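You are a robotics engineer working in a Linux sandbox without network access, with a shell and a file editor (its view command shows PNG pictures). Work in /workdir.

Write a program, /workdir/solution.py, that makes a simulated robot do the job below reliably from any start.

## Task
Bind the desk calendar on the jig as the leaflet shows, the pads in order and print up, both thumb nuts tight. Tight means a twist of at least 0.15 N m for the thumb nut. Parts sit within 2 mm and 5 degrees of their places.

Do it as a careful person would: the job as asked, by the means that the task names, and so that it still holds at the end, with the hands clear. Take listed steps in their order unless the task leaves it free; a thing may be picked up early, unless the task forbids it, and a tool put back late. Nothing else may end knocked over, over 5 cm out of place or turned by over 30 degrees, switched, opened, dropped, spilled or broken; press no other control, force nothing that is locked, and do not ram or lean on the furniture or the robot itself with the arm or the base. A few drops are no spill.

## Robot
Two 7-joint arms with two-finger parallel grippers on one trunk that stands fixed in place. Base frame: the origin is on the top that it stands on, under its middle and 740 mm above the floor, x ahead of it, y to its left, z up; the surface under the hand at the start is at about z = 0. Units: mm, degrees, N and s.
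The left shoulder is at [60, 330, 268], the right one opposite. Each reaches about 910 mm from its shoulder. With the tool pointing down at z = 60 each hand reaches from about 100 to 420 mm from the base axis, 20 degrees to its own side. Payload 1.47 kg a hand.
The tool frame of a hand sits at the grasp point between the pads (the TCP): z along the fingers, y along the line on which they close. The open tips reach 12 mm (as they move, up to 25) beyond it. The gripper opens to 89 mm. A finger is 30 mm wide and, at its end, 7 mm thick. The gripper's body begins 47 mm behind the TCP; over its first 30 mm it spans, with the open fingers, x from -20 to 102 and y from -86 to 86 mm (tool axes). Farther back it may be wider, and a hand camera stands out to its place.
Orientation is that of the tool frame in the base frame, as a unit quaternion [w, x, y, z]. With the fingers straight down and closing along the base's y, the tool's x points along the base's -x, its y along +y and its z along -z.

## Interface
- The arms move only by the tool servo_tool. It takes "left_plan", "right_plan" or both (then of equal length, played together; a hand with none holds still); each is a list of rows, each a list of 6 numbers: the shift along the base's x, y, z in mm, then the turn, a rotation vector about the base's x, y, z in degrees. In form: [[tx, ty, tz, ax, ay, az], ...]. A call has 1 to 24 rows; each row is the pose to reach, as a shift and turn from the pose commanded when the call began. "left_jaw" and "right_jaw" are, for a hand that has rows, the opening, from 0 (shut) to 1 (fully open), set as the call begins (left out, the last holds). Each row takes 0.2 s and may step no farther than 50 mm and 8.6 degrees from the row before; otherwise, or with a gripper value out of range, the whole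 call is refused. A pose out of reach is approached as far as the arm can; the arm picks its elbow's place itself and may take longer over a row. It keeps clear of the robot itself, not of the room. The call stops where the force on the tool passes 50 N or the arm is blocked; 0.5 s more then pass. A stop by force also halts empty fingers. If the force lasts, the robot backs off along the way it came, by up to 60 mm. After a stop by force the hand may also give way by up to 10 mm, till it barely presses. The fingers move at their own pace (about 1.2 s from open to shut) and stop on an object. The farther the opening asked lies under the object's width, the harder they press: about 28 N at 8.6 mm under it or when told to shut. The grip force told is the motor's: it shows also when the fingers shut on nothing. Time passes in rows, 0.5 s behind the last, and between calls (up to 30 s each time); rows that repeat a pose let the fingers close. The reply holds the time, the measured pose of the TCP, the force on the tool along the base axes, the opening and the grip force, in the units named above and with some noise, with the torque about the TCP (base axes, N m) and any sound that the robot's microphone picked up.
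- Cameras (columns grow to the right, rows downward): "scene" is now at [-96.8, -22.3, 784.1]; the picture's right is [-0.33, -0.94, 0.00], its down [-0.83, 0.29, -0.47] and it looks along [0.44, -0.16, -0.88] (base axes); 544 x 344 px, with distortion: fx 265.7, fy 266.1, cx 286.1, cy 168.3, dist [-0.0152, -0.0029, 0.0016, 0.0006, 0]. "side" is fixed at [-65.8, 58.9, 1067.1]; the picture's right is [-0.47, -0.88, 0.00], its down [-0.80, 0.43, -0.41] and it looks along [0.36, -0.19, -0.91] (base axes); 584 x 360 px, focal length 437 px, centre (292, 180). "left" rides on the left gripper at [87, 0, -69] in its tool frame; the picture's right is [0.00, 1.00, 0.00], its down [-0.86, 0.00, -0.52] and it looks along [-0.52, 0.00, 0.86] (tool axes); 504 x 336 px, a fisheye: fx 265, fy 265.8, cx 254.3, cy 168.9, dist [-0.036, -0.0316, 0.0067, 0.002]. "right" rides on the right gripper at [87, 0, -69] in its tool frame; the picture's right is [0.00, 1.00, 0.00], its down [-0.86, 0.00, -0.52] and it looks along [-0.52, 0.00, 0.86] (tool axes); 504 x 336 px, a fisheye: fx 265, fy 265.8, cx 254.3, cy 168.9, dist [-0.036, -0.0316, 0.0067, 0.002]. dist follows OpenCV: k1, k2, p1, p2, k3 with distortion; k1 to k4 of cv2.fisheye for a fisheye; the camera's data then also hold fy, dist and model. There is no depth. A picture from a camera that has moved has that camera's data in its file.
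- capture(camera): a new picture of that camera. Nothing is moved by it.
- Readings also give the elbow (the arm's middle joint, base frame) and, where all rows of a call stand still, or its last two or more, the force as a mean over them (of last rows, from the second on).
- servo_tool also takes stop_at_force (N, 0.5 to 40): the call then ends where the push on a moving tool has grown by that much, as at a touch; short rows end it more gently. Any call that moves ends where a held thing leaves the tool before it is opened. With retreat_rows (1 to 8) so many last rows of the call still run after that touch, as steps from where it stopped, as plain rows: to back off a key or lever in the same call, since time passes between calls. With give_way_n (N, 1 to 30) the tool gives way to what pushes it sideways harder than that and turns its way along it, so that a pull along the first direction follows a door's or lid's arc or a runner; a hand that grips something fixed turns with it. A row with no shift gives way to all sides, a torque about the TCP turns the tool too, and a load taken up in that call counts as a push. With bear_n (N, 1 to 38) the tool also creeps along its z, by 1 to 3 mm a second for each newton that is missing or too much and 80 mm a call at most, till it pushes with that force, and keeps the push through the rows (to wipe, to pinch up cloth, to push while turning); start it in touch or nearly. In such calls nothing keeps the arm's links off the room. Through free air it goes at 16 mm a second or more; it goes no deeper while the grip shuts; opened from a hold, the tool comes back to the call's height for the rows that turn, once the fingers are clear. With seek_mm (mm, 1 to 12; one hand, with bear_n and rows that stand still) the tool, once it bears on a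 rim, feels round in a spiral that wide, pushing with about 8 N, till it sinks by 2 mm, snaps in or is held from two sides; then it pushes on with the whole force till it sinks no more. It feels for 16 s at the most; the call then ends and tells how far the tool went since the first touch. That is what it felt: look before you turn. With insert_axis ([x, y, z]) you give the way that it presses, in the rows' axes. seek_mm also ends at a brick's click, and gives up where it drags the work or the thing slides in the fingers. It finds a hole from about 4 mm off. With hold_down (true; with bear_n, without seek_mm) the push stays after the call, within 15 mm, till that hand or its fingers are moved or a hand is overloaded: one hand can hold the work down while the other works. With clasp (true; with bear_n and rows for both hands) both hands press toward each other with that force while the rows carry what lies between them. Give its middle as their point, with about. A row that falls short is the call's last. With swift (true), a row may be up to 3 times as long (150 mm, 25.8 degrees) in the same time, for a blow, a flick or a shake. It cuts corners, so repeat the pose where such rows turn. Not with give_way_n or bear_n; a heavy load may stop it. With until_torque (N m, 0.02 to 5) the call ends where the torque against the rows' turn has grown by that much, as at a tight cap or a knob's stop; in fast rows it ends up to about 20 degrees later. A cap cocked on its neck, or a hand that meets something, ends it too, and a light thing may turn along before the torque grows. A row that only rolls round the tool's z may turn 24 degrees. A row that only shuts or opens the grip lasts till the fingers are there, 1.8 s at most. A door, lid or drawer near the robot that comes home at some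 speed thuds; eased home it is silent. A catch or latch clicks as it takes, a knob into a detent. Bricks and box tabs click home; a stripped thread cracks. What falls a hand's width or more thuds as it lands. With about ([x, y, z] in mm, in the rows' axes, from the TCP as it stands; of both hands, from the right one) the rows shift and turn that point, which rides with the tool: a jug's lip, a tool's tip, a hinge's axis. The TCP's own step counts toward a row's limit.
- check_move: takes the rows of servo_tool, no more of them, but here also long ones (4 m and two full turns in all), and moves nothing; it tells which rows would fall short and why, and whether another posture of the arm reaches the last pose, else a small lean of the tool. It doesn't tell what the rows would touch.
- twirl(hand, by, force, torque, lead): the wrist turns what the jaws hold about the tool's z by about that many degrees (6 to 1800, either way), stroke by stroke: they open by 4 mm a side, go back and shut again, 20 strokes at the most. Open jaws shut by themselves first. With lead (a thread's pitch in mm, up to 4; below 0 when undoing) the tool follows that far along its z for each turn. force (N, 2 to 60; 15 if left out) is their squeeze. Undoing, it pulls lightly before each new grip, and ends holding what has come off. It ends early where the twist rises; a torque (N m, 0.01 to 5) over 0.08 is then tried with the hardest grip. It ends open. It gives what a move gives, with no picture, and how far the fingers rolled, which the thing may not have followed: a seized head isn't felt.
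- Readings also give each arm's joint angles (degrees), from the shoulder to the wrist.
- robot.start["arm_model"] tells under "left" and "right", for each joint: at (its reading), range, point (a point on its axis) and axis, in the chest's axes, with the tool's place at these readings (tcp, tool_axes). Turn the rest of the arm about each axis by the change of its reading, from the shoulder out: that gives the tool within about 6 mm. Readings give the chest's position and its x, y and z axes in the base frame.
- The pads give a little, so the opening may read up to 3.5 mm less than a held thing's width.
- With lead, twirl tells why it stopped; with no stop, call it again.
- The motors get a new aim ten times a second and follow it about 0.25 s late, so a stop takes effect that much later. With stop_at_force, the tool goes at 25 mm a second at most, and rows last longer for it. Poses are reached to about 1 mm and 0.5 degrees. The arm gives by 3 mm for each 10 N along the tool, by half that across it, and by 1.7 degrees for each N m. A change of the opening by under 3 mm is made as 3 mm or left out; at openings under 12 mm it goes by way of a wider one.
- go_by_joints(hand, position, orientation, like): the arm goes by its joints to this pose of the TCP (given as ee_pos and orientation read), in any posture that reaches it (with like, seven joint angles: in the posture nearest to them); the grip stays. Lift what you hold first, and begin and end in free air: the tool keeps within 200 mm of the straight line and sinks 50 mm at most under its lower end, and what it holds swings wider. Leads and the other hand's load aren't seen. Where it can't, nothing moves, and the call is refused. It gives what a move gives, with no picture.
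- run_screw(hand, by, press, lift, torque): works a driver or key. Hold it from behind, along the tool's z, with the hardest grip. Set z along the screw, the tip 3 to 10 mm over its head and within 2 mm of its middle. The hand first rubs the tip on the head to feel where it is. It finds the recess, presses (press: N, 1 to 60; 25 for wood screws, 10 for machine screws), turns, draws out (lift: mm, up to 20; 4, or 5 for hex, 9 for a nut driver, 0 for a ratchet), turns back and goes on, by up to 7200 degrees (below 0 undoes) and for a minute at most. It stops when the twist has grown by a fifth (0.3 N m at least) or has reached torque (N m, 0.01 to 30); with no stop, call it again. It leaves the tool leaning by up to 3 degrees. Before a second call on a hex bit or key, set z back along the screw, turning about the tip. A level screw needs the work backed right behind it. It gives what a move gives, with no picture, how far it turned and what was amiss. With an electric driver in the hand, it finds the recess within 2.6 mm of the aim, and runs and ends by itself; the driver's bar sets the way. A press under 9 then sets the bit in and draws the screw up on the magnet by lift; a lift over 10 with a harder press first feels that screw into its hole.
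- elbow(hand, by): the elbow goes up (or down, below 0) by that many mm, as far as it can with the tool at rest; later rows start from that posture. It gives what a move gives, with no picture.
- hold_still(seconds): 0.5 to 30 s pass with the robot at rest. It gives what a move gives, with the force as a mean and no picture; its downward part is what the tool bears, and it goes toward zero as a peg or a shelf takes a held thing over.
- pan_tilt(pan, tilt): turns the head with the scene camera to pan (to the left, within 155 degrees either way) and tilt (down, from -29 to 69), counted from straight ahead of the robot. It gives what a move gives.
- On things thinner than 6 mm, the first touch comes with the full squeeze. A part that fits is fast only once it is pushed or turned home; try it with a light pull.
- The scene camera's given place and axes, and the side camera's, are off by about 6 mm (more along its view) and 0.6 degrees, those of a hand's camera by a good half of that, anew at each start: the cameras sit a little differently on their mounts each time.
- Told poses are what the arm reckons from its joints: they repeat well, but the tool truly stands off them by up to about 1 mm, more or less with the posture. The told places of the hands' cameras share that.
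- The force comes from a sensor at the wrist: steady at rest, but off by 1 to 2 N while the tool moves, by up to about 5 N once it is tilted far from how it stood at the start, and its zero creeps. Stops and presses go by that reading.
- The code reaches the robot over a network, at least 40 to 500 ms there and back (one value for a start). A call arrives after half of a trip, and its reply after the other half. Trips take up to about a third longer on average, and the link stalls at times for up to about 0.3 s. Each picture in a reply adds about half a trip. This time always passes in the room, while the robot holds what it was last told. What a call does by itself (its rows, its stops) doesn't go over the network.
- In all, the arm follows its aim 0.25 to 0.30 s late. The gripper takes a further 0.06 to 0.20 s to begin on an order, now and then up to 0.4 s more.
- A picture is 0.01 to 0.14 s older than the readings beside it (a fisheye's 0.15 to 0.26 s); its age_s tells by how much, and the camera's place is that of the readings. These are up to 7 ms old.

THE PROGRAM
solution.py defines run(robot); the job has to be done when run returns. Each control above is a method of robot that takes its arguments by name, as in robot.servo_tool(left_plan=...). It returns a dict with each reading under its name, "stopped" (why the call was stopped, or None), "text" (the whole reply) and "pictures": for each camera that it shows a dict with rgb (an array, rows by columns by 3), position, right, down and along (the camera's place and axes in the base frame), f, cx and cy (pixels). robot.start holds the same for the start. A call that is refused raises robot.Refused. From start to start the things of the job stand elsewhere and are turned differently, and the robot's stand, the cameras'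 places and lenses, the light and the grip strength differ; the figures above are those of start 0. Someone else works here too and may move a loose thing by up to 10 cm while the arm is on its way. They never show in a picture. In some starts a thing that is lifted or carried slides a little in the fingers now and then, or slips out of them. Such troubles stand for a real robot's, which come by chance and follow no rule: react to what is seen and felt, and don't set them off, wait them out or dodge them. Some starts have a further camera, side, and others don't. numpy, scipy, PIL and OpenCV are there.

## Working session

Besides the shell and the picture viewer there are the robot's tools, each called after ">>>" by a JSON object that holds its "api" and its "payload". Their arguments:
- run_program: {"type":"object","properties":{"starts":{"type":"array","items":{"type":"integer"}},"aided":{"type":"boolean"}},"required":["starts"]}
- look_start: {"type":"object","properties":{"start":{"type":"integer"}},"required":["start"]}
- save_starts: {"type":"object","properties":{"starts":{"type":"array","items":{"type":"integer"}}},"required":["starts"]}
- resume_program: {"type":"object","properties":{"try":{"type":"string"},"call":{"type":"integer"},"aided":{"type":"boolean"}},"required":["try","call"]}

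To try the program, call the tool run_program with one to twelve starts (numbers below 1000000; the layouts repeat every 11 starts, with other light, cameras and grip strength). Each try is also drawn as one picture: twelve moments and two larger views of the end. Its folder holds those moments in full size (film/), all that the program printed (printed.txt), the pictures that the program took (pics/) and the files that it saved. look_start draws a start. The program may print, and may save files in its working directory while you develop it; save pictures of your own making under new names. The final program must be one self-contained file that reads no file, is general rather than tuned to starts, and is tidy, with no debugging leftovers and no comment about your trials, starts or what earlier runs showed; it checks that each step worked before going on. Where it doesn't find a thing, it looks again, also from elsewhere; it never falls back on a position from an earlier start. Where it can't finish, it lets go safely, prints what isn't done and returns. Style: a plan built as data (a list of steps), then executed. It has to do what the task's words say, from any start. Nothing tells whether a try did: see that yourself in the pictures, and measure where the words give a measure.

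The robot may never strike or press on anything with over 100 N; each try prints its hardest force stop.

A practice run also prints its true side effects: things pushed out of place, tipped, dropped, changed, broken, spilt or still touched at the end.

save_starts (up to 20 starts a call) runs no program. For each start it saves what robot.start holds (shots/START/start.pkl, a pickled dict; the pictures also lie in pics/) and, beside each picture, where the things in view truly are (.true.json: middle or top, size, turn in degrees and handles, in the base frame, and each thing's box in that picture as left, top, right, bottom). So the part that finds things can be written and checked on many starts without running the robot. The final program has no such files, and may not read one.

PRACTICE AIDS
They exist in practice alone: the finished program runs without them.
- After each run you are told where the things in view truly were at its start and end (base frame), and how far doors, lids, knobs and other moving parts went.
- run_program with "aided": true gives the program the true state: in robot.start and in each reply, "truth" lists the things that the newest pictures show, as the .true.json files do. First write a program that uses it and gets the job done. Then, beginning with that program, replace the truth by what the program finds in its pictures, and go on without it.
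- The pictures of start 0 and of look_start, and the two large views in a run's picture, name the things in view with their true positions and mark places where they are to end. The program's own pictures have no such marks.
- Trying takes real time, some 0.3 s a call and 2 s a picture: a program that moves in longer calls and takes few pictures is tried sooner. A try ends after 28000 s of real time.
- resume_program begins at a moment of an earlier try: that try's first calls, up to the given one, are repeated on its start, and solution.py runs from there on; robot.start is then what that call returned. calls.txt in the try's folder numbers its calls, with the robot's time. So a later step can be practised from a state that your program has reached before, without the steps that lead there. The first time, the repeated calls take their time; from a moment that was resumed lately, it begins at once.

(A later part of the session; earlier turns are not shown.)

```bash
cd /workdir && cat src/7a_grips.py src/7b_look.py
```

```text
# ---------------------------------------------------------------- how to take a part

@dataclass
class Choice:
    """One way to take a part to a seat."""
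    merit: float
    hand: Hand
    grip: np.ndarray        # the tool's pose in the part's frame
    idle: np.ndarray        # the other arm's posture meanwhile
    posture: np.ndarray     # the arm's posture above the part


def width_of(name):
    return {"binding post": 2 * POST_RADIUS, "thumb nut": 2 * NUT_RADIUS}.get(name) or SHEETS[name].size[0]


def slant_of(name, grip):
    """How far a sheet is turned about its length from lying square between the fingers."""
    return np.degrees(np.arctan(grip[2, 1] / grip[0, 1])) if name in SHEETS else 0.0


def width_in(name, grip):
    return width_of(name) * np.cos(np.radians(slant_of(name, grip)))


def clear_opening(name):
    return width_of(name) + 15


def grip_at(name, along, height, yaw, tilt):
    """The tool's pose with the middle of its fingertips so far along a line across the part, and
    their lowest corner at this height; a tilt raises the camera's side."""
    tips = shift(along, 0, height + FINGER_WIDTH / 2 * abs(np.sin(np.radians(tilt))))
    return turn(z=yaw) @ tips @ DOWN @ turn(y=tilt) @ shift(z=-tip_depth(width_of(name)))


def grips_of(part, to_bind):
    """The grips on a part as pairs of a strain and the tool's pose in the part's frame: those with
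    which it can be bound, or those that only get it out of an awkward place or right it."""
    name, yaws = part.name, range(0, 360, 15)
    if name in SHEETS:
        return grips_of_sheet(part, to_bind)
    if toppled(part):
        return [] if to_bind else grips_of_toppled(part)
    if name == "thumb nut":
        ways = [(0, 0)] if to_bind else [(-7, 0), (7, 0), (-5, 15), (6, 12), (-6, -12), (-7, 30), (7, -27)]
        return [(abs(tilt) / 100, grip_at(name, along, 3.5, yaw, tilt)) for along, tilt in ways for yaw in yaws]
    return [(abs(tilt) / 70, grip_at(name, 5, 30 - abs(tilt) / 8, yaw, tilt))
            for tilt in (0, 15, 30, -20) for yaw in yaws]


def grips_of_sheet(part, to_bind):
    """Grips across a sheet, with the fingers closing level; they reach under it where there is room."""
    name, grips = part.name, []
    slant = np.degrees(np.arctan2(-part.pose[2, 0], part.pose[2, 2]))
    square = inverse(resting(name, slant))
    places = (0, -12, 12, -23, 23) if to_bind else (0, -35, 35, -55, 55)
    for yaw, tilt, along in itertools.product((90, -90), (0, 10, 20, 30, 40, -10, -20), places):
        room = carry(part.pose @ square @ turn(z=yaw), (along, 0, 0))[2]
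        middle = along + FINGER_WIDTH / 2 * np.sign(tilt) * (1 - np.cos(np.radians(tilt)))
        for strain, height in ((0.0, -2.5 - 0.05 * abs(tilt)), (0.3, max(1.0, SHEETS[name].size[2] / 2 - 1.5))):
            if room + height > -1 and (strain or room > 6):
                grip = square @ grip_at(name, middle, height, yaw, tilt)
                grips.append((strain + abs(tilt) / 80 + abs(along) / 200, grip))
    return [] if to_bind and abs(slant) > SQUARE else grips


def grips_of_toppled(part):
    """Grips with which toppled brass can be turned toward upright, and some that only move it."""
    name = part.name
    tilt = min(BRASS[name], key=lambda tilt: abs(tilt - tilt_of(part.pose)))
    rest = resting(name, tilt)
    middle = shift(x=carry(rest, middle_of_brass(name))[0])
    grips = [(0.0, grip_at(name, along, height, 180, lean)) for along, height, lean in RIGHTING[tilt]]
    grips += [(0.7, middle @ grip_at(name, 0, 0.5, yaw, lean)) for yaw in (0, 180) for lean in (0, 15)]
    return [(strain, turn(z=spin) @ inverse(rest) @ grip)
            for strain, grip in grips for spin in (range(0, 360, 30) if tilt == 180 else (0,))]


def rest_for(name, grip):
    """How a part that is held so is set down: a sheet level unless it is held aslant, and brass as
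    nearly upright as the hand can lean over the desk."""
    if name in SHEETS:
        slant = slant_of(name, grip)
        return resting(name, slant if abs(slant) > SQUARE else 0)
    square = turn(z=-yaw_of(grip))
    ahead, _, up = (square @ grip)[:3, 2]
    lean = np.degrees(np.arctan2(-ahead, -up))
    return inverse(square) @ resting(name, -lean if lean < -40 else min(0, MOST_LEAN - lean)) @ square


def serves(hand):
    """Whether the held part can be bound with this grip: a sheet has to be held square and near its
    middle, a post from above and a nut on the tool's axis."""
    name = hand.part.name
    tips = carry(hand.grip, (0, 0, tip_depth(width_of(name))))
    if not hand.sure:
        return False
    if name == "thumb nut":
        return np.hypot(*tips[:2]) < 3 and tilt_of(hand.grip) > 175
    if name == "binding post":
        return tilt_of(hand.grip) > 140 and tips[2] > 18
    return abs(tips[1]) < 32 and abs(slant_of(name, hand.grip)) <= SQUARE


def seats_of(name, slot, stack):
    """The poses in the jig's frame in which this part may go on a stack so high."""
    if name == "binding post":
        return [level(POCKET_X, POCKET_YS[slot], JIG_SIZE[2] - POCKET_DEPTH, yaw) for yaw in range(0, 360, 90)]
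    if name == "thumb nut":
        return [level(POCKET_X, POCKET_YS[slot], stack, yaw) for yaw in range(0, 360, 30)]
    hole_x = SHEETS[name].hole_x
    return [level(POCKET_X - hole_x, 0, stack, yaw) for yaw in ((0,) if hole_x else (0, 180))]


def spare_seats(desk, part):
    """Poses in the jig's frame at the roomiest place on the desk between the arms."""
    things = [*desk.low_boxes(part)[1:], leaflet_box(desk.leaflet)]
    spots = [(x, y, 15.0) for x in range(230, 440, 20) for y in range(-220, 160, 20)]
    x, y, _ = max(spots, key=lambda spot: gap_to_boxes(np.array([[spot]]), 0, things))
    return [inverse(desk.jig) @ level(x, y, 0, yaw) for yaw in range(0, 360, 30)]


def poses_at(hand, name, grip, seat):
    """The tool's poses just over a seat, with the turns that start a nut on its post."""
    tool = hand.jig @ shift(z=10) @ seat @ grip
    screwed = name == "thumb nut" and seat[2, 3] > JIG_SIZE[2]
    return [tool @ turn(z=roll) for roll in ((0, 65, 130, 195) if screwed else (0,))]


def best_seat(desk, hand, part, grip, seats, idle=None, beat=0.0):
    """The ease, the posture above it and the seat that suit this grip best."""
    best, low, rest = (beat, None, None), desk.low_boxes(part), rest_for(part.name, grip)
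    for seat in seats:
        poses = poses_at(hand, part.name, grip, seat @ rest)
        ease, posture = desk.reach(hand, [above(poses[0]), *poses], clear_opening(part.name), low, idle, best[0])
        if posture is not None:
            best = (ease, posture, seat @ rest)
    return best


def hidden(part, tool, low):
    """Whether something stands between a brass part and the camera as the hand comes down to it."""
    line = np.linspace(part.pose[:3, 3] + (0, 0, 8), carry(shift(z=35) @ tool, CAMERA_IN_TOOL), 12)
    return part.name in BRASS and gap_to_boxes(line[None, 1:], 9, low) < 0


def shunned(hand, tool, mishaps):
    """The strain that is added for a tool pose near those at which this hand has failed."""
    return sum(0.4 * np.exp(-(np.linalg.norm(difference(failed, tool)) / 30) ** 2)
               for culprit, failed in mishaps if culprit is hand)


def choose(desk, part, seats, grips, mishaps):
    """The best way to take this part to one of the seats, or None."""
    options, low = [], desk.low_boxes(part)
    for hand, (strain, grip) in itertools.product(desk.hands, grips):
        strain += 0.3 * hidden(part, part.pose @ grip, low) + shunned(hand, part.pose @ grip, mishaps)
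        for index, idle in enumerate(desk.parks(desk.other(hand))):
            bother = 0.05 * index + (0.05 + abs(idle[2]) / 1000) * (np.abs(desk.other(hand).posture - idle).max() > 15)
            options.append((strain + bother, hand, idle, grip))
    best, opening = None, clear_opening(part.name)
    for strain, hand, idle, grip in sorted(options, key=lambda option: option[0]):
        beat = LEAST_EASE if best is None else best.merit + strain + 0.03
        if beat >= 1:
            break
        tool = part.pose @ grip
        ease, posture = desk.reach(hand, [above(tool), shift(z=3) @ tool], opening, low, idle, beat)
        if posture is not None:
            seat_ease, seat_posture, _ = best_seat(desk, hand, part, grip, seats, idle, beat)
            if seat_posture is not None:
                best = Choice(min(ease, seat_ease) - strain, hand, grip, idle, posture)
    return best


def choose_drag(desk, part, mishaps):
    """The best way to draw a part out of a tight place with shut fingers pressed on it, and the
    shift to draw it by; or None."""
    points, low = carry(part.pose, part.points(15)), desk.low_boxes(part)
    points[:, 2] = np.maximum(points[:, 2], points[:, 2].min() + 3)
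    middle = (points.min(axis=0) + points.max(axis=0)) / 2
    things = [leaflet_box(desk.leaflet), *(thing for thing in low if top_of(thing) > points[:, 2].min())]
    spare = (desk.jig @ spare_seats(desk, part)[0])[:3, 3]

    def promise(way):
        gaps = [min(30, gap_to_boxes((points + share * way)[None], 0, things)) for share in (0.2, 0.4, 0.6, 0.8, 1)]
        return np.mean(gaps) + 2 * min(gaps) - np.linalg.norm((middle + way - spare)[:2]) / 10

    way = max((carry(turn(z=bearing), (DRAG, 0, 0)) for bearing in range(0, 360, 15)), key=promise)
    best, contact = None, shift(*middle[:2], middle[2] + (3 if part.name in SHEETS else 8))
    for hand, yaw, lean in itertools.product(desk.hands, range(0, 360, 30), (0, 25)):
        tool = contact @ turn(z=yaw) @ shift(z=lean / 4) @ DOWN @ turn(y=lean) @ shift(z=-tip_depth(0))
        strain = lean / 100 + shunned(hand, tool, mishaps)
        for idle in desk.parks(desk.other(hand)):
            beat = LEAST_EASE if best is None else best.merit + strain + 0.03
            ease, posture = desk.reach(hand, [above(tool), tool, shift(*way) @ tool], 0.0, low, idle, beat)
            if posture is not None:
                best = Choice(ease - strain, hand, inverse(part.pose) @ tool, idle, posture)
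    return best, way


# ---------------------------------------------------------------- looking round

class Lookout:
    """Finds the jig and the parts, and keeps the desk's record of them."""

    def __init__(self, desk):
        self.desk = desk
        self.leads = []     # where parts were last known to be
        self.doubts = []    # where brass was seen that could not be made out
        self.viewpoints = []

    def view_of(self, picture, mount=(0.0,) * 6):
        balls = [hand.arm.balls(hand.posture, hand.opening) for hand in self.desk.hands]
        centres = np.vstack([MAST_BALLS[:, :3]] + [centres[0] for centres, _ in balls])
        radii = np.concatenate([MAST_BALLS[:, 3]] + [radii for _, radii in balls])
        return View(picture, (centres, radii), self.desk.leaflet, mount)

    def look(self, hand):
        return self.view_of(hand.photograph(), hand.mount)

    def overviews(self):
        """Pictures of the whole desk: those of the start, then new ones with the head turned."""
        robot = self.desk.robot
        yield from (robot.start["pictures"][name] for name in ("scene", "side") if name in robot.start["pictures"])
        for pan, tilt in ((-15, 58), (10, 62), (-35, 55), (0, 48)):
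            robot.pan_tilt(pan=pan, tilt=tilt)
            yield robot.capture(camera="scene")["pictures"]["scene"]

    def find_jig(self):
        desk = self.desk
        for picture in self.overviews():
            view = self.view_of(picture)
            seen = find_flat(view, "jig", 0, (300, 0, 450), 4.0)
            leaflet = None if seen is None else find_leaflet(view, seen.pose)
            if leaflet is not None:
                desk.jig, desk.leaflet = on_desk(seen.pose), leaflet
                return
        raise Trouble("the jig and its leaflet were not found")

    def calibrate(self, hand):
        """Looks at the jig from four sides and two heights, and so learns how the camera sits."""
        desk, sightings = self.desk, []
        desk.make_room(hand)
        x, y = desk.jig[:2, 3]
        bearing = np.degrees(np.arctan2(y - hand.arm.shoulder[1], x - hand.arm.shoulder[0]))
        stops = []
        for roll in (50, 135, 225, 310):
            low = level(x, y, 85, bearing + roll) @ DOWN
            ways = [desk.reach(hand, [low @ shift(0, aside, -110), low], FULL_OPENING, desk.low_boxes(), beat=0.3)
                    for aside in (70, -70)]
            posture = max(ways, key=lambda way: way[0])[1]
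            stops += [] if posture is None else [(posture, low)]
        for posture, low in sorted(stops, key=lambda stop: stop[0][6], reverse=bool(hand.posture[6] > 0)):
            desk.travel(hand, posture)
            views = [self.look(hand)]
            hand.move(low)
            for view in views + [self.look(hand)]:
                seen = find_flat(view, "jig", 0, (x, y, 45))
                sightings += [] if seen is None else [(view, seen.pose)]
        if len(sightings) < 4:
            raise Trouble(f"the {hand.side} camera does not show the jig")
        hand.mount, hand.jig = calibration(sightings)
        if np.abs(hand.mount[3:]).max() > 3:
            raise Trouble(f"the views of the jig by the {hand.side} camera make no sense")
        desk.leaflet = shift(*(hand.jig - desk.jig)[:3, 3]) @ desk.leaflet
        desk.jig = hand.jig
        for view, _ in sightings:
            view.camera = view.told @ small_motion(hand.mount)
        return [view for view, _ in sightings]

    def look_at(self, place, closer=False):
        """A view of this place by the nearest free hand that gets there, if it can from a new
        viewpoint; or None."""
        desk = self.desk
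        stands = ((140, 0), (140, 70), (190, 100)) if closer else ((220, 0), (170, 60))
        for hand in sorted(desk.hands, key=lambda hand: (hand.part is not None, apart(hand.pose, shift(*place)))):
            idle, options = desk.parks(desk.other(hand))[0], []
            for yaw, (height, back) in itertools.product(range(0, 360, 45), stands):
                pose = level(*place[:2], height + place[2], yaw) @ shift(-back) @ DOWN
                ease, posture = desk.reach(hand, [pose], hand.opening, desk.low_boxes(), idle, 0.4)
                if posture is not None:
                    stale = sum(np.exp(-(np.linalg.norm(carry(pose, CAMERA_IN_TOOL) - eye) / 100) ** 2)
                                for eye in self.viewpoints)
                    options.append((ease - back / 400 - np.abs(posture - hand.posture).max() / 1000 - stale, posture))
            for _, posture in sorted(options, key=lambda option: -option[0])[:2]:
                try:
                    desk.make_room(hand, idle)
                    desk.travel(hand, posture)
                except Trouble:
                    continue
                self.viewpoints.append(carry(hand.pose, CAMERA_IN_TOOL))
                return self.look(hand)
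        return None

    def sight(self, view, names):
        """Sightings of loose brass, and of the sheets with these names."""
        desk = self.desk
        bound = [(part.name, part.pose) for part in desk.parts if part.step and part.name in BRASS]
        screens = [*desk.fixtures(), *(screen for part in desk.parts for screen in part.boxes()
                                       if part.step or part.name in SHEETS and part.name not in names)]
        view = without(view, bound, screens)
        sightings, doubts = find_brass(view)
        self.doubts += [place for place in doubts if self.on_top(place)]
        for name in names:
            if name in SHEETS and (view.likeness(name) * view.free > 0.5).sum() > 500:
                known = [part.pose[:3, 3] for part in desk.loose(name)]
                region = (*known[0][:2], 130) if known else (*view.on_level([view.centre - (0, 40)], 0)[0, :2], 280)
                heights = [known[0][2] if known else 0 if name == "header bar" else 10]
                heights += [desk.stack(), POST_TOP] if self.lost_at_jig() else []
                tries = (find_flat(view, name, z, region, 3.0, name in desk.lifted) for z in heights)
                sightings.append(next(filter(None, tries), None))
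        return [seen for seen in sightings if seen and self.on_top(seen.pose[:3, 3])]

    def note(self, view, names):
        """Records what the view shows of brass and of the parts with these names, and returns those parts."""
        desk, noted, sightings = self.desk, [], self.sight(view, names)
        for seen in sightings:
            kin = [part for part in desk.loose(seen.name)
                   if all(other is seen or apart(other.pose, part.pose) > 12 for other in sightings)]
            part = min(kin, key=lambda part: apart(part.pose, seen.pose), default=None)
            if seen.name in desk.missing() and (part is None or apart(part.pose, seen.pose) > 12):
                part = Part(seen.name, seen.pose, seen.grain)
                desk.parts.append(part)
            if part is not None:
                if seen.grain < part.grain + 0.1 or apart(part.pose, seen.pose) > 12:
                    part.update(seen)
                if part.name in SHEETS.keys() - desk.lifted and abs(part.pose[2, 3] - RAIL_HEIGHT) < 6:
                    desk.racks[part.name] = rack_boxes(part.pose)
                noted.append(part)
        return noted

    def on_top(self, place):
        """Whether this point lies over the desk."""
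        x, y, _ = carry(inverse(self.desk.jig), place)
        return place[0] > 40 and x < 400 and -500 < y < 640

    def lost_at_jig(self):
        return any(apart(shift(*lead), self.desk.jig) < 130 for lead in self.leads)

    def hints(self, visited):
        """The places that call for a look, the likeliest first, each with how often it has had one."""
        desk = self.desk
        brass = [part.pose for part in desk.parts if part.name in BRASS]
        sheets = [sheet for part in desk.loose(*SHEETS) for sheet in part.boxes()]
        doubts = [place for place in self.doubts if set(desk.missing()) & set(BRASS)
                  and all(apart(shift(*place), pose) > 20 for pose in brass)]
        plain = [place for place in doubts if not sheets or gap_to_boxes(place[None, None], 0, sheets) > 30]
        rounds = [(self.leads, 1), (plain, 1), (self.leads, 3), (doubts, 2 * bool(self.leads or len(visited) > 14))]
        for places, most in rounds:
            for place in places:
                visits = sum(np.hypot(*(place - spot)[:2]) < 45 for spot in visited)
                if visits < most:
                    yield place, visits

    def search(self, views=()):
        """Looks over the desk till all parts are on record: where there are hints first, then
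        wherever most is still unseen."""
        desk, views, visited = self.desk, list(views), []
        cells = [(x, y, 0.0) for x in range(110, 700, 50) for y in range(-650, 500, 50)]
        cells = np.array([cell for cell in cells if self.on_top(cell)
                          and gap_to_boxes(np.array([[cell]]) + (0, 0, 20), 0, [leaflet_box(desk.leaflet)]) > 0])
        closeness = np.exp(-(np.linalg.norm(cells[:, None] - cells, axis=2) / 120) ** 2)
        worth = np.exp(-np.linalg.norm(cells - [*self.leads, desk.jig[:3, 3]][0], axis=1) / (150 if self.leads else 300))
        for _ in range(45):
            for view in views:
                self.note(view, desk.missing())
                worth *= [0.15 if view.grain(cell) < 1.3 and view.shows(ring(30, 0, *cell[:2])).mean() > 0.9 else 1
                          for cell in cells]
            if not desk.missing():
                self.leads, self.doubts, self.viewpoints = [], [], []
                return
            spot, visits = next(self.hints(visited), (cells[(closeness @ worth * worth ** 0.3).argmax()], 0))
            visited.append(spot)
            worth *= 1 - 0.8 * np.exp(-(np.linalg.norm((cells - spot)[:, :2], axis=1) / 80) ** 2)
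            view = self.look_at(spot * (1, 1, 0), closer=visits > 0)
            views = [] if view is None else [view]
        raise Trouble("not found: " + ", ".join(desk.missing()))

    def locate(self, hand, part, leeway):
        """Looks at a loose part from close by; it has to be within leeway of where it was."""
        before, view = part.pose, self.look(hand)
        part.grain = np.inf
        if part not in self.note(view, [part.name]):
            seen = fit(view, part.name, part.pose, RESTING_FREEDOM["brass" if part.name in BRASS else "sheet"], 4.0)
            if seen.support < 0.6 or seen.shown < 0.5 or part.name in SHEETS and seen.openings < 0.5:
                self.lose(part)
                raise Trouble(f"the {part.name} is no longer where it was")
            part.update(seen)
        if np.abs(difference(before, part.pose)).max() > leeway:
            raise Trouble(f"the {part.name} does not lie as it was last seen")

    def lose(self, part):
        self.desk.parts.remove(part)
        self.leads.insert(0, part.pose[:3, 3] * (1, 1, 0))

    def inspect(self, hand):
        """Sees how the held part sits between the fingers."""
        name, view = hand.part.name, self.look(hand)
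        freedom = np.array(HELD_FREEDOM[name if name in BRASS else "sheet"])
        for wide in (1, 3):
            seen = fit(view, name, hand.pose @ inverse(hand.grip), wide * freedom, 4.0 * wide)
            hand.sure = seen.support > (0.6 if wide == 1 else 0.75)
            if hand.sure:
                hand.grip = inverse(seen.pose) @ hand.pose
                return


def in_seat(view, name, seat):
    """Whether the view shows this part at this pose."""
    seen = fit(view, name, seat, (2, 2, 2, 2, 2, 2), 3.0)
    return (seen.support > 0.65 and seen.shown > 0.3 and (name in BRASS or coloured_as(view, seen) == name)
            and np.all(np.abs(difference(seat, seen.pose)) < (4, 4, 3, 4, 4, 5)))


def on_desk(pose):
    return level(pose[0, 3], pose[1, 3], 0, yaw_of(pose))


def calibration(sightings):
    """The camera's mount and the jig's pose that agree best with these views of the jig."""
    views, poses = zip(*sightings)
    values = np.r_[np.zeros(6), poses[0][:2, 3], yaw_of(poses[0])]
    for reach in (2.0, 1.5):
        edges = [fit(view, "jig", pose, (3, 3, 3, 0.5, 0.5, 1), reach) for view, pose in zip(views, poses)]

        def misses(values):
            jig = level(*values[6:8], 0, values[8])
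            return np.concatenate([
                ((view.project(carry(jig, seen.points), view.told @ small_motion(values[:6])) - seen.pixels)
                 * seen.outward).sum(axis=1) for view, seen in zip(views, edges)] + [values[:6] / (10, 10, 10, 1, 1, 1)])

        values = least_squares(misses, least_squares(misses, values).x, loss="cauchy", f_scale=0.5).x
        jig = level(*values[6:8], 0, values[8])
        poses = [view.camera @ inverse(view.told @ small_motion(values[:6])) @ jig for view in views]
    if np.median(np.abs(misses(values))) > 1.5:
        raise Trouble("the views of the jig do not agree")
    return values[:6], jig
```

```bash
cd /workdir && cat src/3_view.py src/4_find.py
```

```text
# ---------------------------------------------------------------- pictures

class View:
    """One picture with its camera. mount corrects the camera's told place, in its own axes."""

    def __init__(self, picture, robot_balls, leaflet=None, mount=(0.0,) * 6):
        axes = np.array([picture["right"], picture["down"], picture["along"]]).T
        self.told = shift(*picture["position"])
        self.told[:3, :3] = Rotation.from_matrix(axes).as_matrix()
        self.camera = self.told @ small_motion(mount)
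        self.focal = np.array([picture["f"], picture.get("fy", picture["f"])])
        self.centre = np.array([picture["cx"], picture["cy"]])
        self.fisheye = picture.get("model") == "fisheye"
        self.lens = np.array(picture.get("dist", np.zeros(5)), float)
        self.screens = []   # boxes that hide what is behind them
        height, width = picture["rgb"].shape[:2]
        pixels = np.stack(np.meshgrid(np.arange(1.5, width, 4), np.arange(1.5, height, 4)), axis=-1)
        rays = self.rays(pixels)
        free = self.free_of(rays, *robot_balls)
        if leaflet is not None:
            free &= self.beside(rays, leaflet)
        if self.fisheye:
            free &= np.linalg.norm(pixels - self.centre, axis=-1) < 0.98 * self.focal[0]
        self.free = cv2.resize(np.float32(free), (width, height), interpolation=cv2.INTER_NEAREST)
        tone = np.log(np.float32(picture["rgb"]) + 6)
        colour = np.dstack([tone[..., 0] - tone[..., 1], tone[..., 2] - tone[..., 1], tone[..., 1]])
        coarse = cv2.resize(colour, free.shape[::-1], interpolation=cv2.INTER_AREA)
        self.colour = colour - np.float32(wood_among(coarse[free & (rays[..., 2] < -0.5)]))
        self.balanced = np.exp(self.colour[..., 2:] + np.insert(self.colour[..., :2], 1, 0, axis=-1))
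        self.brass = self.balanced @ np.float32([0.5, 0.5, -1])

    def free_of(self, rays, centres, radii):
        """Which rays pass all these balls."""
        offsets = centres - self.camera[:3, 3]
        distances = np.linalg.norm(offsets, axis=1)
        ahead = distances > radii + 10
        grazing = np.sqrt(1 - (radii[ahead] / distances[ahead]) ** 2)
        hit = (rays @ unit(offsets[ahead]).T > grazing).any(axis=-1)
        return cv2.dilate(np.uint8(hit), np.ones((3, 3))) == 0

    def beside(self, rays, leaflet):
        """Which rays miss the leaflet, whose drawings look like the parts."""
        into = inverse(leaflet @ turn(y=LEAFLET_LEAN))
        eye, rays = carry(into, self.camera[:3, 3]), rays @ into[:3, :3].T
        depth = -eye[0] / np.where(rays[..., 0] == 0, 1e-9, rays[..., 0])
        across, up = eye[1] + depth * rays[..., 1], eye[2] + depth * rays[..., 2]
        return (depth < 0) | (np.abs(across) > LEAFLET_WIDTH / 2) | (up < 10) | (up > LEAFLET_HEIGHT)

    def project(self, points, camera=None):
        seen = carry(inverse(self.camera if camera is None else camera), points)
        x, y, z = seen[..., 0], seen[..., 1], seen[..., 2]
        if self.fisheye:
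            radius = np.hypot(x, y) + 1e-9
            angle = np.minimum(np.arctan2(radius, z), 1.3)
            scale = angle * np.polyval([*self.lens[::-1], 1], angle ** 2) / radius
            x, y = x * scale, y * scale
        else:
            k1, k2, p1, p2, k3 = self.lens
            x, y = x / np.maximum(z, 1), y / np.maximum(z, 1)
            r2 = np.minimum(x * x + y * y, 4)
            scale = np.polyval([k3, k2, k1, 1], r2)
            x, y = (x * scale + 2 * p1 * x * y + p2 * (r2 + 2 * x * x),
                    y * scale + 2 * p2 * x * y + p1 * (r2 + 2 * y * y))
        return np.stack([x, y], axis=-1) * self.focal + self.centre

    def rays(self, pixels):
        plain = ((np.asarray(pixels, float) - self.centre) / self.focal).reshape(-1, 1, 2)
        undistort = cv2.fisheye.undistortPoints if self.fisheye else cv2.undistortPoints
        straight = undistort(plain, np.eye(3), self.lens).reshape(np.shape(pixels))
        return unit(np.insert(straight, 2, 1.0, axis=-1)) @ self.camera[:3, :3].T

    def on_level(self, pixels, z):
        """The points at height z that these pixels show."""
        rays, eye = self.rays(pixels), self.camera[:3, 3]
        return eye + rays * (z - eye[2]) / np.minimum(rays[..., 2:], -0.02)

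    def grain(self, point):
        """How many mm a pixel spans at this point."""
        return np.linalg.norm(point - self.camera[:3, 3]) / self.focal[0]

    def shows(self, points):
        """Which of these points lie in the picture, with neither the robot nor a screen before them."""
        shown = sample(self.free, self.project(points)) > 0.5
        for into, half in self.screens:
            eye = carry(into, self.camera[:3, 3])
            faces = (np.outer((-1, 1), half + (2, 2, -1))[:, None] - eye) / (carry(into, points) - eye + 1e-9)
            shown &= faces.min(axis=0).max(axis=1) > np.minimum(faces.max(axis=0).min(axis=1), 1)
        return shown

    def has_room_at(self, point):
        """Whether this point lies above the desk and within no screen."""
        return point[2] > 0 and all(np.any(np.abs(carry(into, point)) > half) for into, half in self.screens)

    def floors_at(self, point, margin):
        """The heights of the screens' tops that come within margin of this point, seen from above."""
        return {round(top_of((into, half))) for into, half in self.screens
                if into[2, 2] > 0.999 and np.all(np.abs(carry(into, point)[:2]) < half[:2] + margin)}

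    def likeness(self, name):
        """For each pixel, from 0 to 1, how much it has this thing's colour. Walnut has the desk's
        hue, but in any shade it is darker and bluer."""
        offset = colour_offset(self.colour, name)
        if name == "header bar":
            return np.exp(-0.1 * offset[..., 0] ** 4) * np.clip(self.colour @ np.float32([0, 1.6, -0.8]), 0, 1)
        return np.exp(-0.5 * (offset ** 2).sum(axis=-1))


def colour_offset(colours, name):
    """How far these colours lie from the thing's, in spreads. In the shade all things look warmer."""
    offset = colours - np.float32(COLOURS[name])
    return (offset + offset[..., 2:] * np.float32(SHADE_TINT)) / np.float32(COLOUR_SPREAD)


def small_motion(step):
    return shift(*step[:3]) @ turn(*step[3:])


def sample(image, pixels, order=cv2.INTER_LINEAR):
    """The image's values at these pixels; zero outside it."""
    places = np.float32(pixels).reshape(len(pixels), -1, 2)
    return cv2.remap(image, places, None, order).reshape(pixels.shape[:-1] + image.shape[2:])


def wood_among(colours):
    """The colour of the desk's wood: the commonest one near that of wood in white light."""
    wood = np.array([*WOOD, 5.0])
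    for width in (0.16, 0.1, 0.07, 0.05):
        near = colours[np.linalg.norm(colours[:, :2] - wood[:2], axis=1) < width]
        if len(near) > 50:
            wood = np.median(near, axis=0)
    return wood


# ---------------------------------------------------------------- finding things in a picture

def rectangle(width, length, z, x=0.0, y=0.0):
    return np.array([(x + a * width / 2, y + b * length / 2, z) for a, b in ((-1, -1), (1, -1), (1, 1), (-1, 1))])


def ring(radius, z, x=0.0, y=0.0):
    angles = np.radians(np.arange(0, 360, 10))
    return np.c_[x + radius * np.cos(angles), y + radius * np.sin(angles), np.full(len(angles), z)]


def shape_of(name):
    """The convex bodies whose outline shows this thing, and the openings in its top."""
    if name == "jig":
        return [rectangle(*JIG_SIZE)], [rectangle(POCKET_SIDE, POCKET_SIDE, JIG_SIZE[2], POCKET_X, y)
                                        for y in (-HOLE_Y, HOLE_Y)]
    if name == "binding post":
        head = [rectangle(POST_HEAD, POST_HEAD, z) for z in (0, POST_HEAD_HEIGHT)]
        shaft = [ring(POST_RADIUS, POST_HEAD_HEIGHT), ring(POST_RADIUS, POST_LENGTH - 9),
                 ring(POST_RADIUS - 1, POST_LENGTH)]
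        return [np.vstack(head), np.vstack(shaft)], []
    if name == "thumb nut":
        collar = [ring(COLLAR_RADIUS, z) for z in (0, COLLAR_HEIGHT)]
        wheel = [ring(NUT_RADIUS, z) for z in (COLLAR_HEIGHT, NUT_HEIGHT)]
        return [np.vstack(collar), np.vstack(wheel)], []
    sheet = SHEETS[name]
    body = np.vstack([rectangle(*sheet.size[:2], z) for z in (sheet.size[2], 0)])
    return [body], [ring(HOLE_RADIUS, sheet.size[2], sheet.hole_x, y) for y in (-HOLE_Y, HOLE_Y)]


# How far a part may well be off where it is expected: across, along and up, and round these.
RESTING_FREEDOM = {"brass": (5, 5, 0.5, 0, 0, 15), "sheet": (5, 5, 0.5, 0.5, 0.5, 3)}
HELD_FREEDOM = {"binding post": (2, 2, 1, 2, 2, 8), "thumb nut": (2, 2, 0.5, 1, 1, 0), "sheet": (2, 3, 1.5, 3, 1, 2)}
SLANTS = ((0, 0), (0, 15), (0, -15), (12, 0), (-12, 0), (0, 35), (0, -35))
SHAPES = {name: shape_of(name) for name in ["jig", "binding post", "thumb nut", *SHEETS]}


def resting(name, tilt):
    """The pose of a part that is tilted so about its y and touches the level z = 0."""
    return shift(z=-carry(turn(y=tilt), np.vstack(SHAPES[name][0]))[:, 2].min()) @ turn(y=tilt)


def outline(view, name, pose, top_only=False):
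    """Points on the thing's visible edges in its own frame, with their outward directions in the
    picture, and whether each lies on an opening."""
    def flat(points):
        seen = carry(inverse(view.camera) @ pose, points)
        return seen[:, :2] / np.maximum(seen[:, 2:], 1)

    bodies, openings = SHAPES[name]
    bodies = [bodies[0][:4]] if top_only else bodies
    hulls = [body[cv2.convexHull(np.float32(flat(body)), returnPoints=False)[:, 0]] for body in bodies + openings]
    found = []
    for index, hull in enumerate(hulls):
        sides = np.roll(hull, -1, axis=0) - hull
        pixels = view.project(carry(pose, np.vstack([hull, hull[:1]])))
        run = np.r_[0, np.cumsum(np.linalg.norm(np.diff(pixels, axis=0), axis=1) + 1e-6)]
        count = int(np.clip(run[-1] / 2, 12, 140))
        along = np.interp((np.arange(count) + 0.5) * run[-1] / count, run, np.arange(len(run)))
        side = along.astype(int)
        points = hull[side] + sides[side] * (along - side)[:, None]
        ahead = unit(view.project(carry(pose, points + 0.1 * unit(sides[side]))) - view.project(carry(pose, points)))
        opening = index >= len(bodies)
        keep = np.ones(count, bool)
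        for other in hulls[:len(bodies)]:
            if other is not hull and not opening:
                border = np.float32(flat(other))
                keep &= [cv2.pointPolygonTest(border, tuple(point), False) < 0 for point in flat(points)]
        outward = ahead[:, ::-1] * ((-1, 1) if opening else (1, -1))
        found.append((points[keep], outward[keep], np.full(keep.sum(), opening)))
    return [np.concatenate(column) for column in zip(*found)]


def edges_near(view, image, pixels, outward, reach):
    """The edge within reach of each pixel: how far outward it lies, and how strong it is. In an
    image of one channel, only a fall counts as an edge."""
    steps = np.arange(-reach - 1, reach + 1.01, 0.25)
    line = pixels[:, None] + steps[:, None] * outward[:, None]
    across = (outward[:, ::-1] * (1, -1))[:, None]
    profile = sum(sample(image, line + k * across, cv2.INTER_CUBIC) for k in (-1, 0, 1)) / 3
    fall = profile[:, :-6] - profile[:, 6:]
    strength = fall if image.ndim == 2 else np.linalg.norm(fall, axis=2)
    steps = steps[3:-3]
    peak = np.clip((strength * np.exp(-0.5 * (steps / reach) ** 2)).argmax(axis=1), 1, len(steps) - 2)
    before, at, after = (strength[np.arange(len(pixels)), peak + k] for k in (-1, 0, 1))
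    offset = steps[peak] + 0.25 * np.clip(0.5 * (before - after) / np.minimum(before - 2 * at + after, -1e-6), -1, 1)
    return offset, np.where(np.abs(offset) < reach, at, 0)


@dataclass
class Sighting:
    """A thing's pose as fitted to a picture, and the edges that bear it out."""
    name: str
    pose: np.ndarray
    grain: float        # mm to a pixel
    miss: float         # how many pixels the edges lie off, on average
    shown: float        # the share of its outline that the picture shows
    support: float      # the share of that where an edge lies as it should
    openings: float     # the same for its openings
    points: np.ndarray
    pixels: np.ndarray
    outward: np.ndarray


def fit(view, name, pose, freedom, reach):
    """Lays the thing's outline on the picture's edges within reach mm of it. freedom tells, across,
    along and up and round these, how far from pose it may well be. A sheet's sides stand out from what
    is behind them in one light and from its top in another, so both outlines are tried."""
    return min((fit_outline(view, name, pose, freedom, reach, top_only)
                for top_only in ((True, False) if name in SHEETS else (False,))), key=lambda seen: seen.miss)


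def fit_outline(view, name, pose, freedom, reach, top_only):
    freedom = np.array(freedom, float)
    rough, fine = (view.brass, view.brass) if name in BRASS else (view.likeness(name), view.balanced)
    frame, values = level(*pose[:3, 3], yaw_of(pose)), np.zeros(6)
    own = inverse(frame) @ pose

    def moved(values):
        return frame @ small_motion(values * freedom) @ own

    widest = max(3.0, reach / view.grain(pose[:3, 3]))
    for span in (*np.geomspace(widest, 2.0, 2 + int(np.log2(widest))), 1.5):
        now = moved(values)
        points, outward, opening = outline(view, name, now, top_only)
        pixels = view.project(carry(now, points))
        shown = view.shows(carry(now, points))
        offset, strength = edges_near(view, rough if span > 3.5 else fine, pixels, outward, span)
        used = shown & (strength > EDGE)
        pixels += offset[:, None] * outward

        def misses(values):
            return ((view.project(carry(moved(values), points)) - pixels) * outward).sum(axis=1)

        scale = max(0.3, span / 4)
        for _ in range(6):
            miss = misses(values)
            slope = np.array([misses(values + 1e-3 * step) - miss for step in np.eye(6)]).T / 1e-3
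            weighted = slope.T * used / (scale ** 2 + miss ** 2) / 4
            values -= np.linalg.solve(weighted @ slope + np.eye(6), weighted @ miss + values)
    miss = np.where(used, np.abs(misses(values)), 1.5)
    good, pose = shown & (miss < 0.9), moved(values)
    support, openings = (good[part].sum() / max(shown[part].sum(), 12) for part in (~opening, opening))
    return Sighting(name, pose, view.grain(pose[:3, 3]), (miss[shown].sum() + 1) / (shown.sum() + 1),
                    shown[~opening].mean(), support, openings, points[good], pixels[good], outward[good])


def best_places(view, name, z, inside, around, region, cell, yaws, count=3):
    """The level poses in region (x, y, reach) where the top view at height z shows this thing's
    colour inside a shape, another one around it and an edge between them; the best come first."""
    x, y, reach = region
    local = np.arange(-260, 261, cell)
    radius = max(np.hypot(*np.meshgrid(local, local))[around(*np.meshgrid(local, local))]) // cell + 1
    local = np.arange(-radius, radius + 1) * cell
    steps = np.arange(-(reach // cell) - radius, reach // cell + radius + 1) * cell
    pixels = view.project(np.stack(np.meshgrid(x + steps, y + steps, z, indexing="ij"), axis=-1)[:, :, 0])
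    free = sample(view.free, pixels)
    like = (sample(view.likeness(name), pixels) - 0.5) * free
    rim = cv2.morphologyEx(sample(view.balanced, pixels), cv2.MORPH_GRADIENT, np.ones((3, 3))).max(axis=2)
    rim = np.minimum(rim / 0.2, 1) * free
    scores = []
    for yaw in np.radians(yaws):
        u = local[:, None] * np.cos(yaw) + local * np.sin(yaw)
        v = local * np.cos(yaw) - local[:, None] * np.sin(yaw)
        within, outside = np.float32(inside(u, v)), np.float32(around(u, v) & ~inside(u, v))
        border = cv2.dilate(within, np.ones((3, 3))) * outside
        core = cv2.erode(within, np.ones((5, 5)))
        score = cv2.filter2D(like, -1, within / within.sum() - outside / outside.sum())
        score += 0.3 * cv2.filter2D(rim, -1, border / border.sum() - 0.5 * core / core.sum())
        scores.append(score[int(radius):-int(radius), int(radius):-int(radius)])
    scores, steps, places = np.array(scores), steps[int(radius):-int(radius)], []
    for _ in range(count):
        k, i, j = np.unravel_index(scores.argmax(), scores.shape)
        places.append((scores[k, i, j], level(x + steps[i], y + steps[j], z, yaws[k])))
        scores[:, np.hypot(steps[:, None] - steps[i], steps - steps[j]) < 30] = -1
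    return places


def coloured_as(view, seen):
    """The name of the colour that the top of this flat thing is most like."""
    top = SHAPES[seen.name][0][0]
    grid = np.stack(np.meshgrid(np.linspace(-0.7, 0.7, 7), np.linspace(-0.9, 0.9, 21), 1), axis=-1).reshape(-1, 3)
    pixels = view.project(carry(seen.pose, grid * top.max(axis=0)))
    colours = sample(view.colour, pixels)[sample(view.free, pixels) > 0.5]
    if len(colours) < 20:
        return None
    colour = np.median(colours, axis=0)
    return min(COLOURS, key=lambda name: np.linalg.norm(colour_offset(colour, name)))


def find_flat(view, name, z, region, cell=2.5, fallen=False):
    """A sighting of the jig or of a sheet that lies in region with its underside near z, or None.
    A sheet that has fallen may lie aslant."""
    width, length, height = JIG_SIZE if name == "jig" else SHEETS[name].size
    places = best_places(view, name, z + height,
                         lambda u, v: (np.abs(u) <= width / 2) & (np.abs(v) <= length / 2),
                         lambda u, v: (np.abs(u) <= width / 2 + 10) & (np.abs(v) <= length / 2 + 10),
                         region, cell, np.arange(-90, 90, 4))
    support, openings = {"jig": (0.6, -1), "header bar": (0.7, 0.65)}.get(name, (0.8, 0.7))
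    miss, grain = (np.inf, np.inf) if name == "jig" else (0.55, 1.45)

    def plausible(seen):
        return (seen.shown > 0.5 and seen.grain < grain and coloured_as(view, seen) == name
                and view.has_room_at(carry(seen.pose, (0, 0, height + 3))))

    def best(sightings):
        good = [seen for seen in sightings if seen.support > support and seen.openings > openings and seen.miss < miss]
        return max(filter(plausible, good), key=lambda seen: seen.support + seen.openings, default=None)

    sightings = [fit(view, name, place @ level(0, 0, -height, way), (10, 10, 5, 0, 0, 10), 2 * cell)
                 for score, place in places if score > 0.15 for way in (0, 180)]
    found = best(sightings)
    found = found if found is None or name == "jig" else rested(view, found)
    if fallen and (found is None or found.miss > 0.35):
        slanted = best([aslant(view, seen) for seen in itertools.islice(filter(plausible, sightings), 1)])
        found = slanted if slanted and (found is None or slanted.miss < found.miss - 0.1) else found
    return found


def rested(view, seen):
    """The sighting of a level sheet, set down on whatever lies about that high under it."""
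    top, sightings = carry(seen.pose, [(0, 0, SHEETS[seen.name].size[2])]), []
    for floor in {0, RAIL_HEIGHT, *view.floors_at(seen.pose[:3, 3], 30)}:
        if abs(seen.pose[2, 3] - floor) < 7:
            place = view.on_level(view.project(top), top[0, 2] - seen.pose[2, 3] + floor)[0]
            sightings.append(fit(view, seen.name, level(*place[:2], floor, yaw_of(seen.pose)), (5, 5, 0.3, 0, 0, 3), 2.0))
    return min(sightings or [seen], key=lambda seen: seen.miss)


def aslant(view, seen):
    """The sighting of a sheet that is free to tilt, and to lie the other way round."""
    for turns, reach in ((SLANTS, 8.0), (SLANTS[:5], 4.0), (((0, 0, 0), (0, 0, 180)), 2.0)):
        seen = min((fit(view, seen.name, seen.pose @ turn(*way), (8, 8, 12, 12, 15, 6), reach) for way in turns),
                   key=lambda seen: seen.miss)
    return seen


def find_leaflet(view, jig):
    """The pose of the middle of the leaflet's lower edge, or None."""
    half = LEAFLET_WIDTH / 2
    (score, pose), = best_places(
        view, "leaflet", 8.0, lambda u, v: (u >= 0) & (u <= 36) & (np.abs(v) <= half),
        lambda u, v: (u >= -12) & (u <= 36) & (np.abs(v) <= half + 30),
        (jig[0, 3] + 200, jig[1, 3] + 80, 240), 4.0, np.arange(-20, 21, 2), 1)
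    return pose @ shift(z=-8) if score > 0.35 else None


def rests_of(name, tilt):
    """The poses, so far as they look different, of a brass part that rests at this tilt."""
    yaws = range(0, 360, 10) if tilt % 180 else range(0, 90, 15) if name == "binding post" else (0,)
    return [turn(z=yaw) @ resting(name, tilt) for yaw in yaws]


def silhouette(view, name, pose, corner, size):
    """The pixels that a brass part covers in a window of the picture."""
    mask = np.zeros(size[::-1], np.uint8)
    for body in SHAPES[name][0]:
        hull = cv2.convexHull(np.int32(np.round(8 * (view.project(carry(pose, body)) - corner))))
        cv2.fillConvexPoly(mask, hull, 1, shift=3)
    return mask


def without(view, things, screens=()):
    """The view with these things, each a name and a pose, blotted out, and with these screens."""
    rest = copy.copy(view)
    rest.screens = screens
    for name, pose in things:
        mask = silhouette(view, name, pose, np.zeros(2), view.free.shape[::-1])
        rest.free = rest.free * (1 - cv2.dilate(mask, np.ones((9, 9))))
    return rest


def brass_blobs(view):
    """Each patch of brass in the picture, as the corner of a window and the mask within it."""
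    blue = cv2.GaussianBlur(view.colour[..., 1], (0, 0), 0.7)
    near = cv2.dilate(np.uint8(blue < -0.4), np.ones((7, 7))) > 0
    mask = near & ((blue < -0.28) & (view.brass > 0.06) | (view.brass > 0.16)) & (view.free > 0.5)
    mask = cv2.morphologyEx(np.uint8(mask), cv2.MORPH_CLOSE, np.ones((3, 3)))
    for contour in cv2.findContours(mask, cv2.RETR_EXTERNAL, cv2.CHAIN_APPROX_NONE)[0]:
        x, y, width, height = cv2.boundingRect(contour)
        margin = max(width, height)
        corner = np.array([x - margin, y - margin])
        blob, hull = np.zeros((2, height + 2 * margin, width + 2 * margin), np.uint8)
        cv2.drawContours(blob, [contour - corner], 0, 1, cv2.FILLED)
        cv2.fillConvexPoly(hull, cv2.convexHull(contour - corner), 1)
        if blob.sum() >= 25:
            window = np.stack(np.meshgrid(*map(np.arange, blob.shape[::-1])), axis=-1) + corner
            glint = sample(view.colour[..., 2], window) > 0.3
            yield corner, blob | hull & glint


def middle_of(mask):
    return np.argwhere(mask).mean(axis=0)[::-1]


def middle_of_brass(name):
    return 0, 0, 0.45 * POST_LENGTH if name == "binding post" else 0.7 * NUT_HEIGHT


def laid_on(view, name, rest, floor, corner, blob):
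    """How well the part, resting so, can cover the blob, and the pose in which it does."""
    middle = middle_of_brass(name)
    height = floor + carry(rest, middle)[2]
    pose = shift(*view.on_level([corner + middle_of(blob)], height)[0] - carry(rest, middle)) @ rest
    for _ in range(2):
        mask = silhouette(view, name, pose, corner, blob.shape[::-1])
        if mask.any():
            now, then = view.on_level([corner + middle_of(mask), corner + middle_of(blob)], height)
            pose = shift(*then - now) @ pose
    mask = silhouette(view, name, pose, corner, blob.shape[::-1])
    return (mask & blob).sum() / (mask | blob).sum(), pose


def made_out(view, corner, blob, floors):
    """The sighting that explains a patch of brass best, as a part resting at one of these heights."""
    matches = []
    for floor, name in itertools.product(floors, BRASS):
        for tilt in BRASS[name]:
            laid = [laid_on(view, name, rest, floor, corner, blob) for rest in rests_of(name, tilt)]
            laid.sort(key=lambda match: -match[0])
            matches += [(overlap, name, pose, floor) for overlap, pose in laid[:4 if tilt % 180 else 1]]
    least, readings = max(0.5, max(match[0] for match in matches) - 0.15), []
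    for overlap, name, pose, floor in matches:
        if overlap > least and view.has_room_at((*carry(pose, middle_of_brass(name))[:2], floor + 4)):
            seen = fit(view, name, pose, RESTING_FREEDOM["brass"], 2.0)
            readings.append((seen.miss + 0.18 * toppled(seen) + 0.15 * (floor > 0) - 0.5 * bore_shown(view, seen), seen))
    return min(readings, key=lambda reading: reading[0], default=(0, None))[1]


def bore_shown(view, seen):
    """From 0 to 1, how plainly a nut's dark bore shows where the sighting has it."""
    if seen.name != "thumb nut" or unit(carry(inverse(seen.pose), view.camera[:3, 3]))[2] > -0.3:
        return 0.0
    bore, rim = (sample(view.colour[..., 2], view.project(carry(seen.pose, ring(radius, 0)))) for radius in (1.4, 5.2))
    return float(np.clip((np.percentile(rim, 25) - np.percentile(bore, 15) - 0.25) / 0.5, 0, 1))


def toppled(part):
    return part.name in BRASS and tilt_of(part.pose) > 20


def find_brass(view):
    """Sightings of the posts and nuts that rest on the desk or on the view's screens, and the places
    of brass that could not be made out."""
    found, doubts = [], []
    for corner, blob in brass_blobs(view):
        def place(floor):
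            return view.on_level([corner + middle_of(blob)], floor + 8)

        grain = view.grain(place(0))
        if grain > 2.2 or not 100 < blob.sum() * grain ** 2 < 2000:
            continue
        floors = {0} | {floor for floor in view.floors_at(place(0)[0], 80) if floor in view.floors_at(place(floor)[0], 2)}
        seen = made_out(view, corner, blob, floors) if grain < 1.6 else None
        support, shown, coarsest = (0.75, 0.9, 1.1) if seen and toppled(seen) else (0.7, 0.8, 1.6)
        if seen and seen.support > support and seen.shown > shown and seen.grain < coarsest:
            found.append(seen)
        else:
            doubts.append(place(max(floors))[0])
    return found, doubts
```

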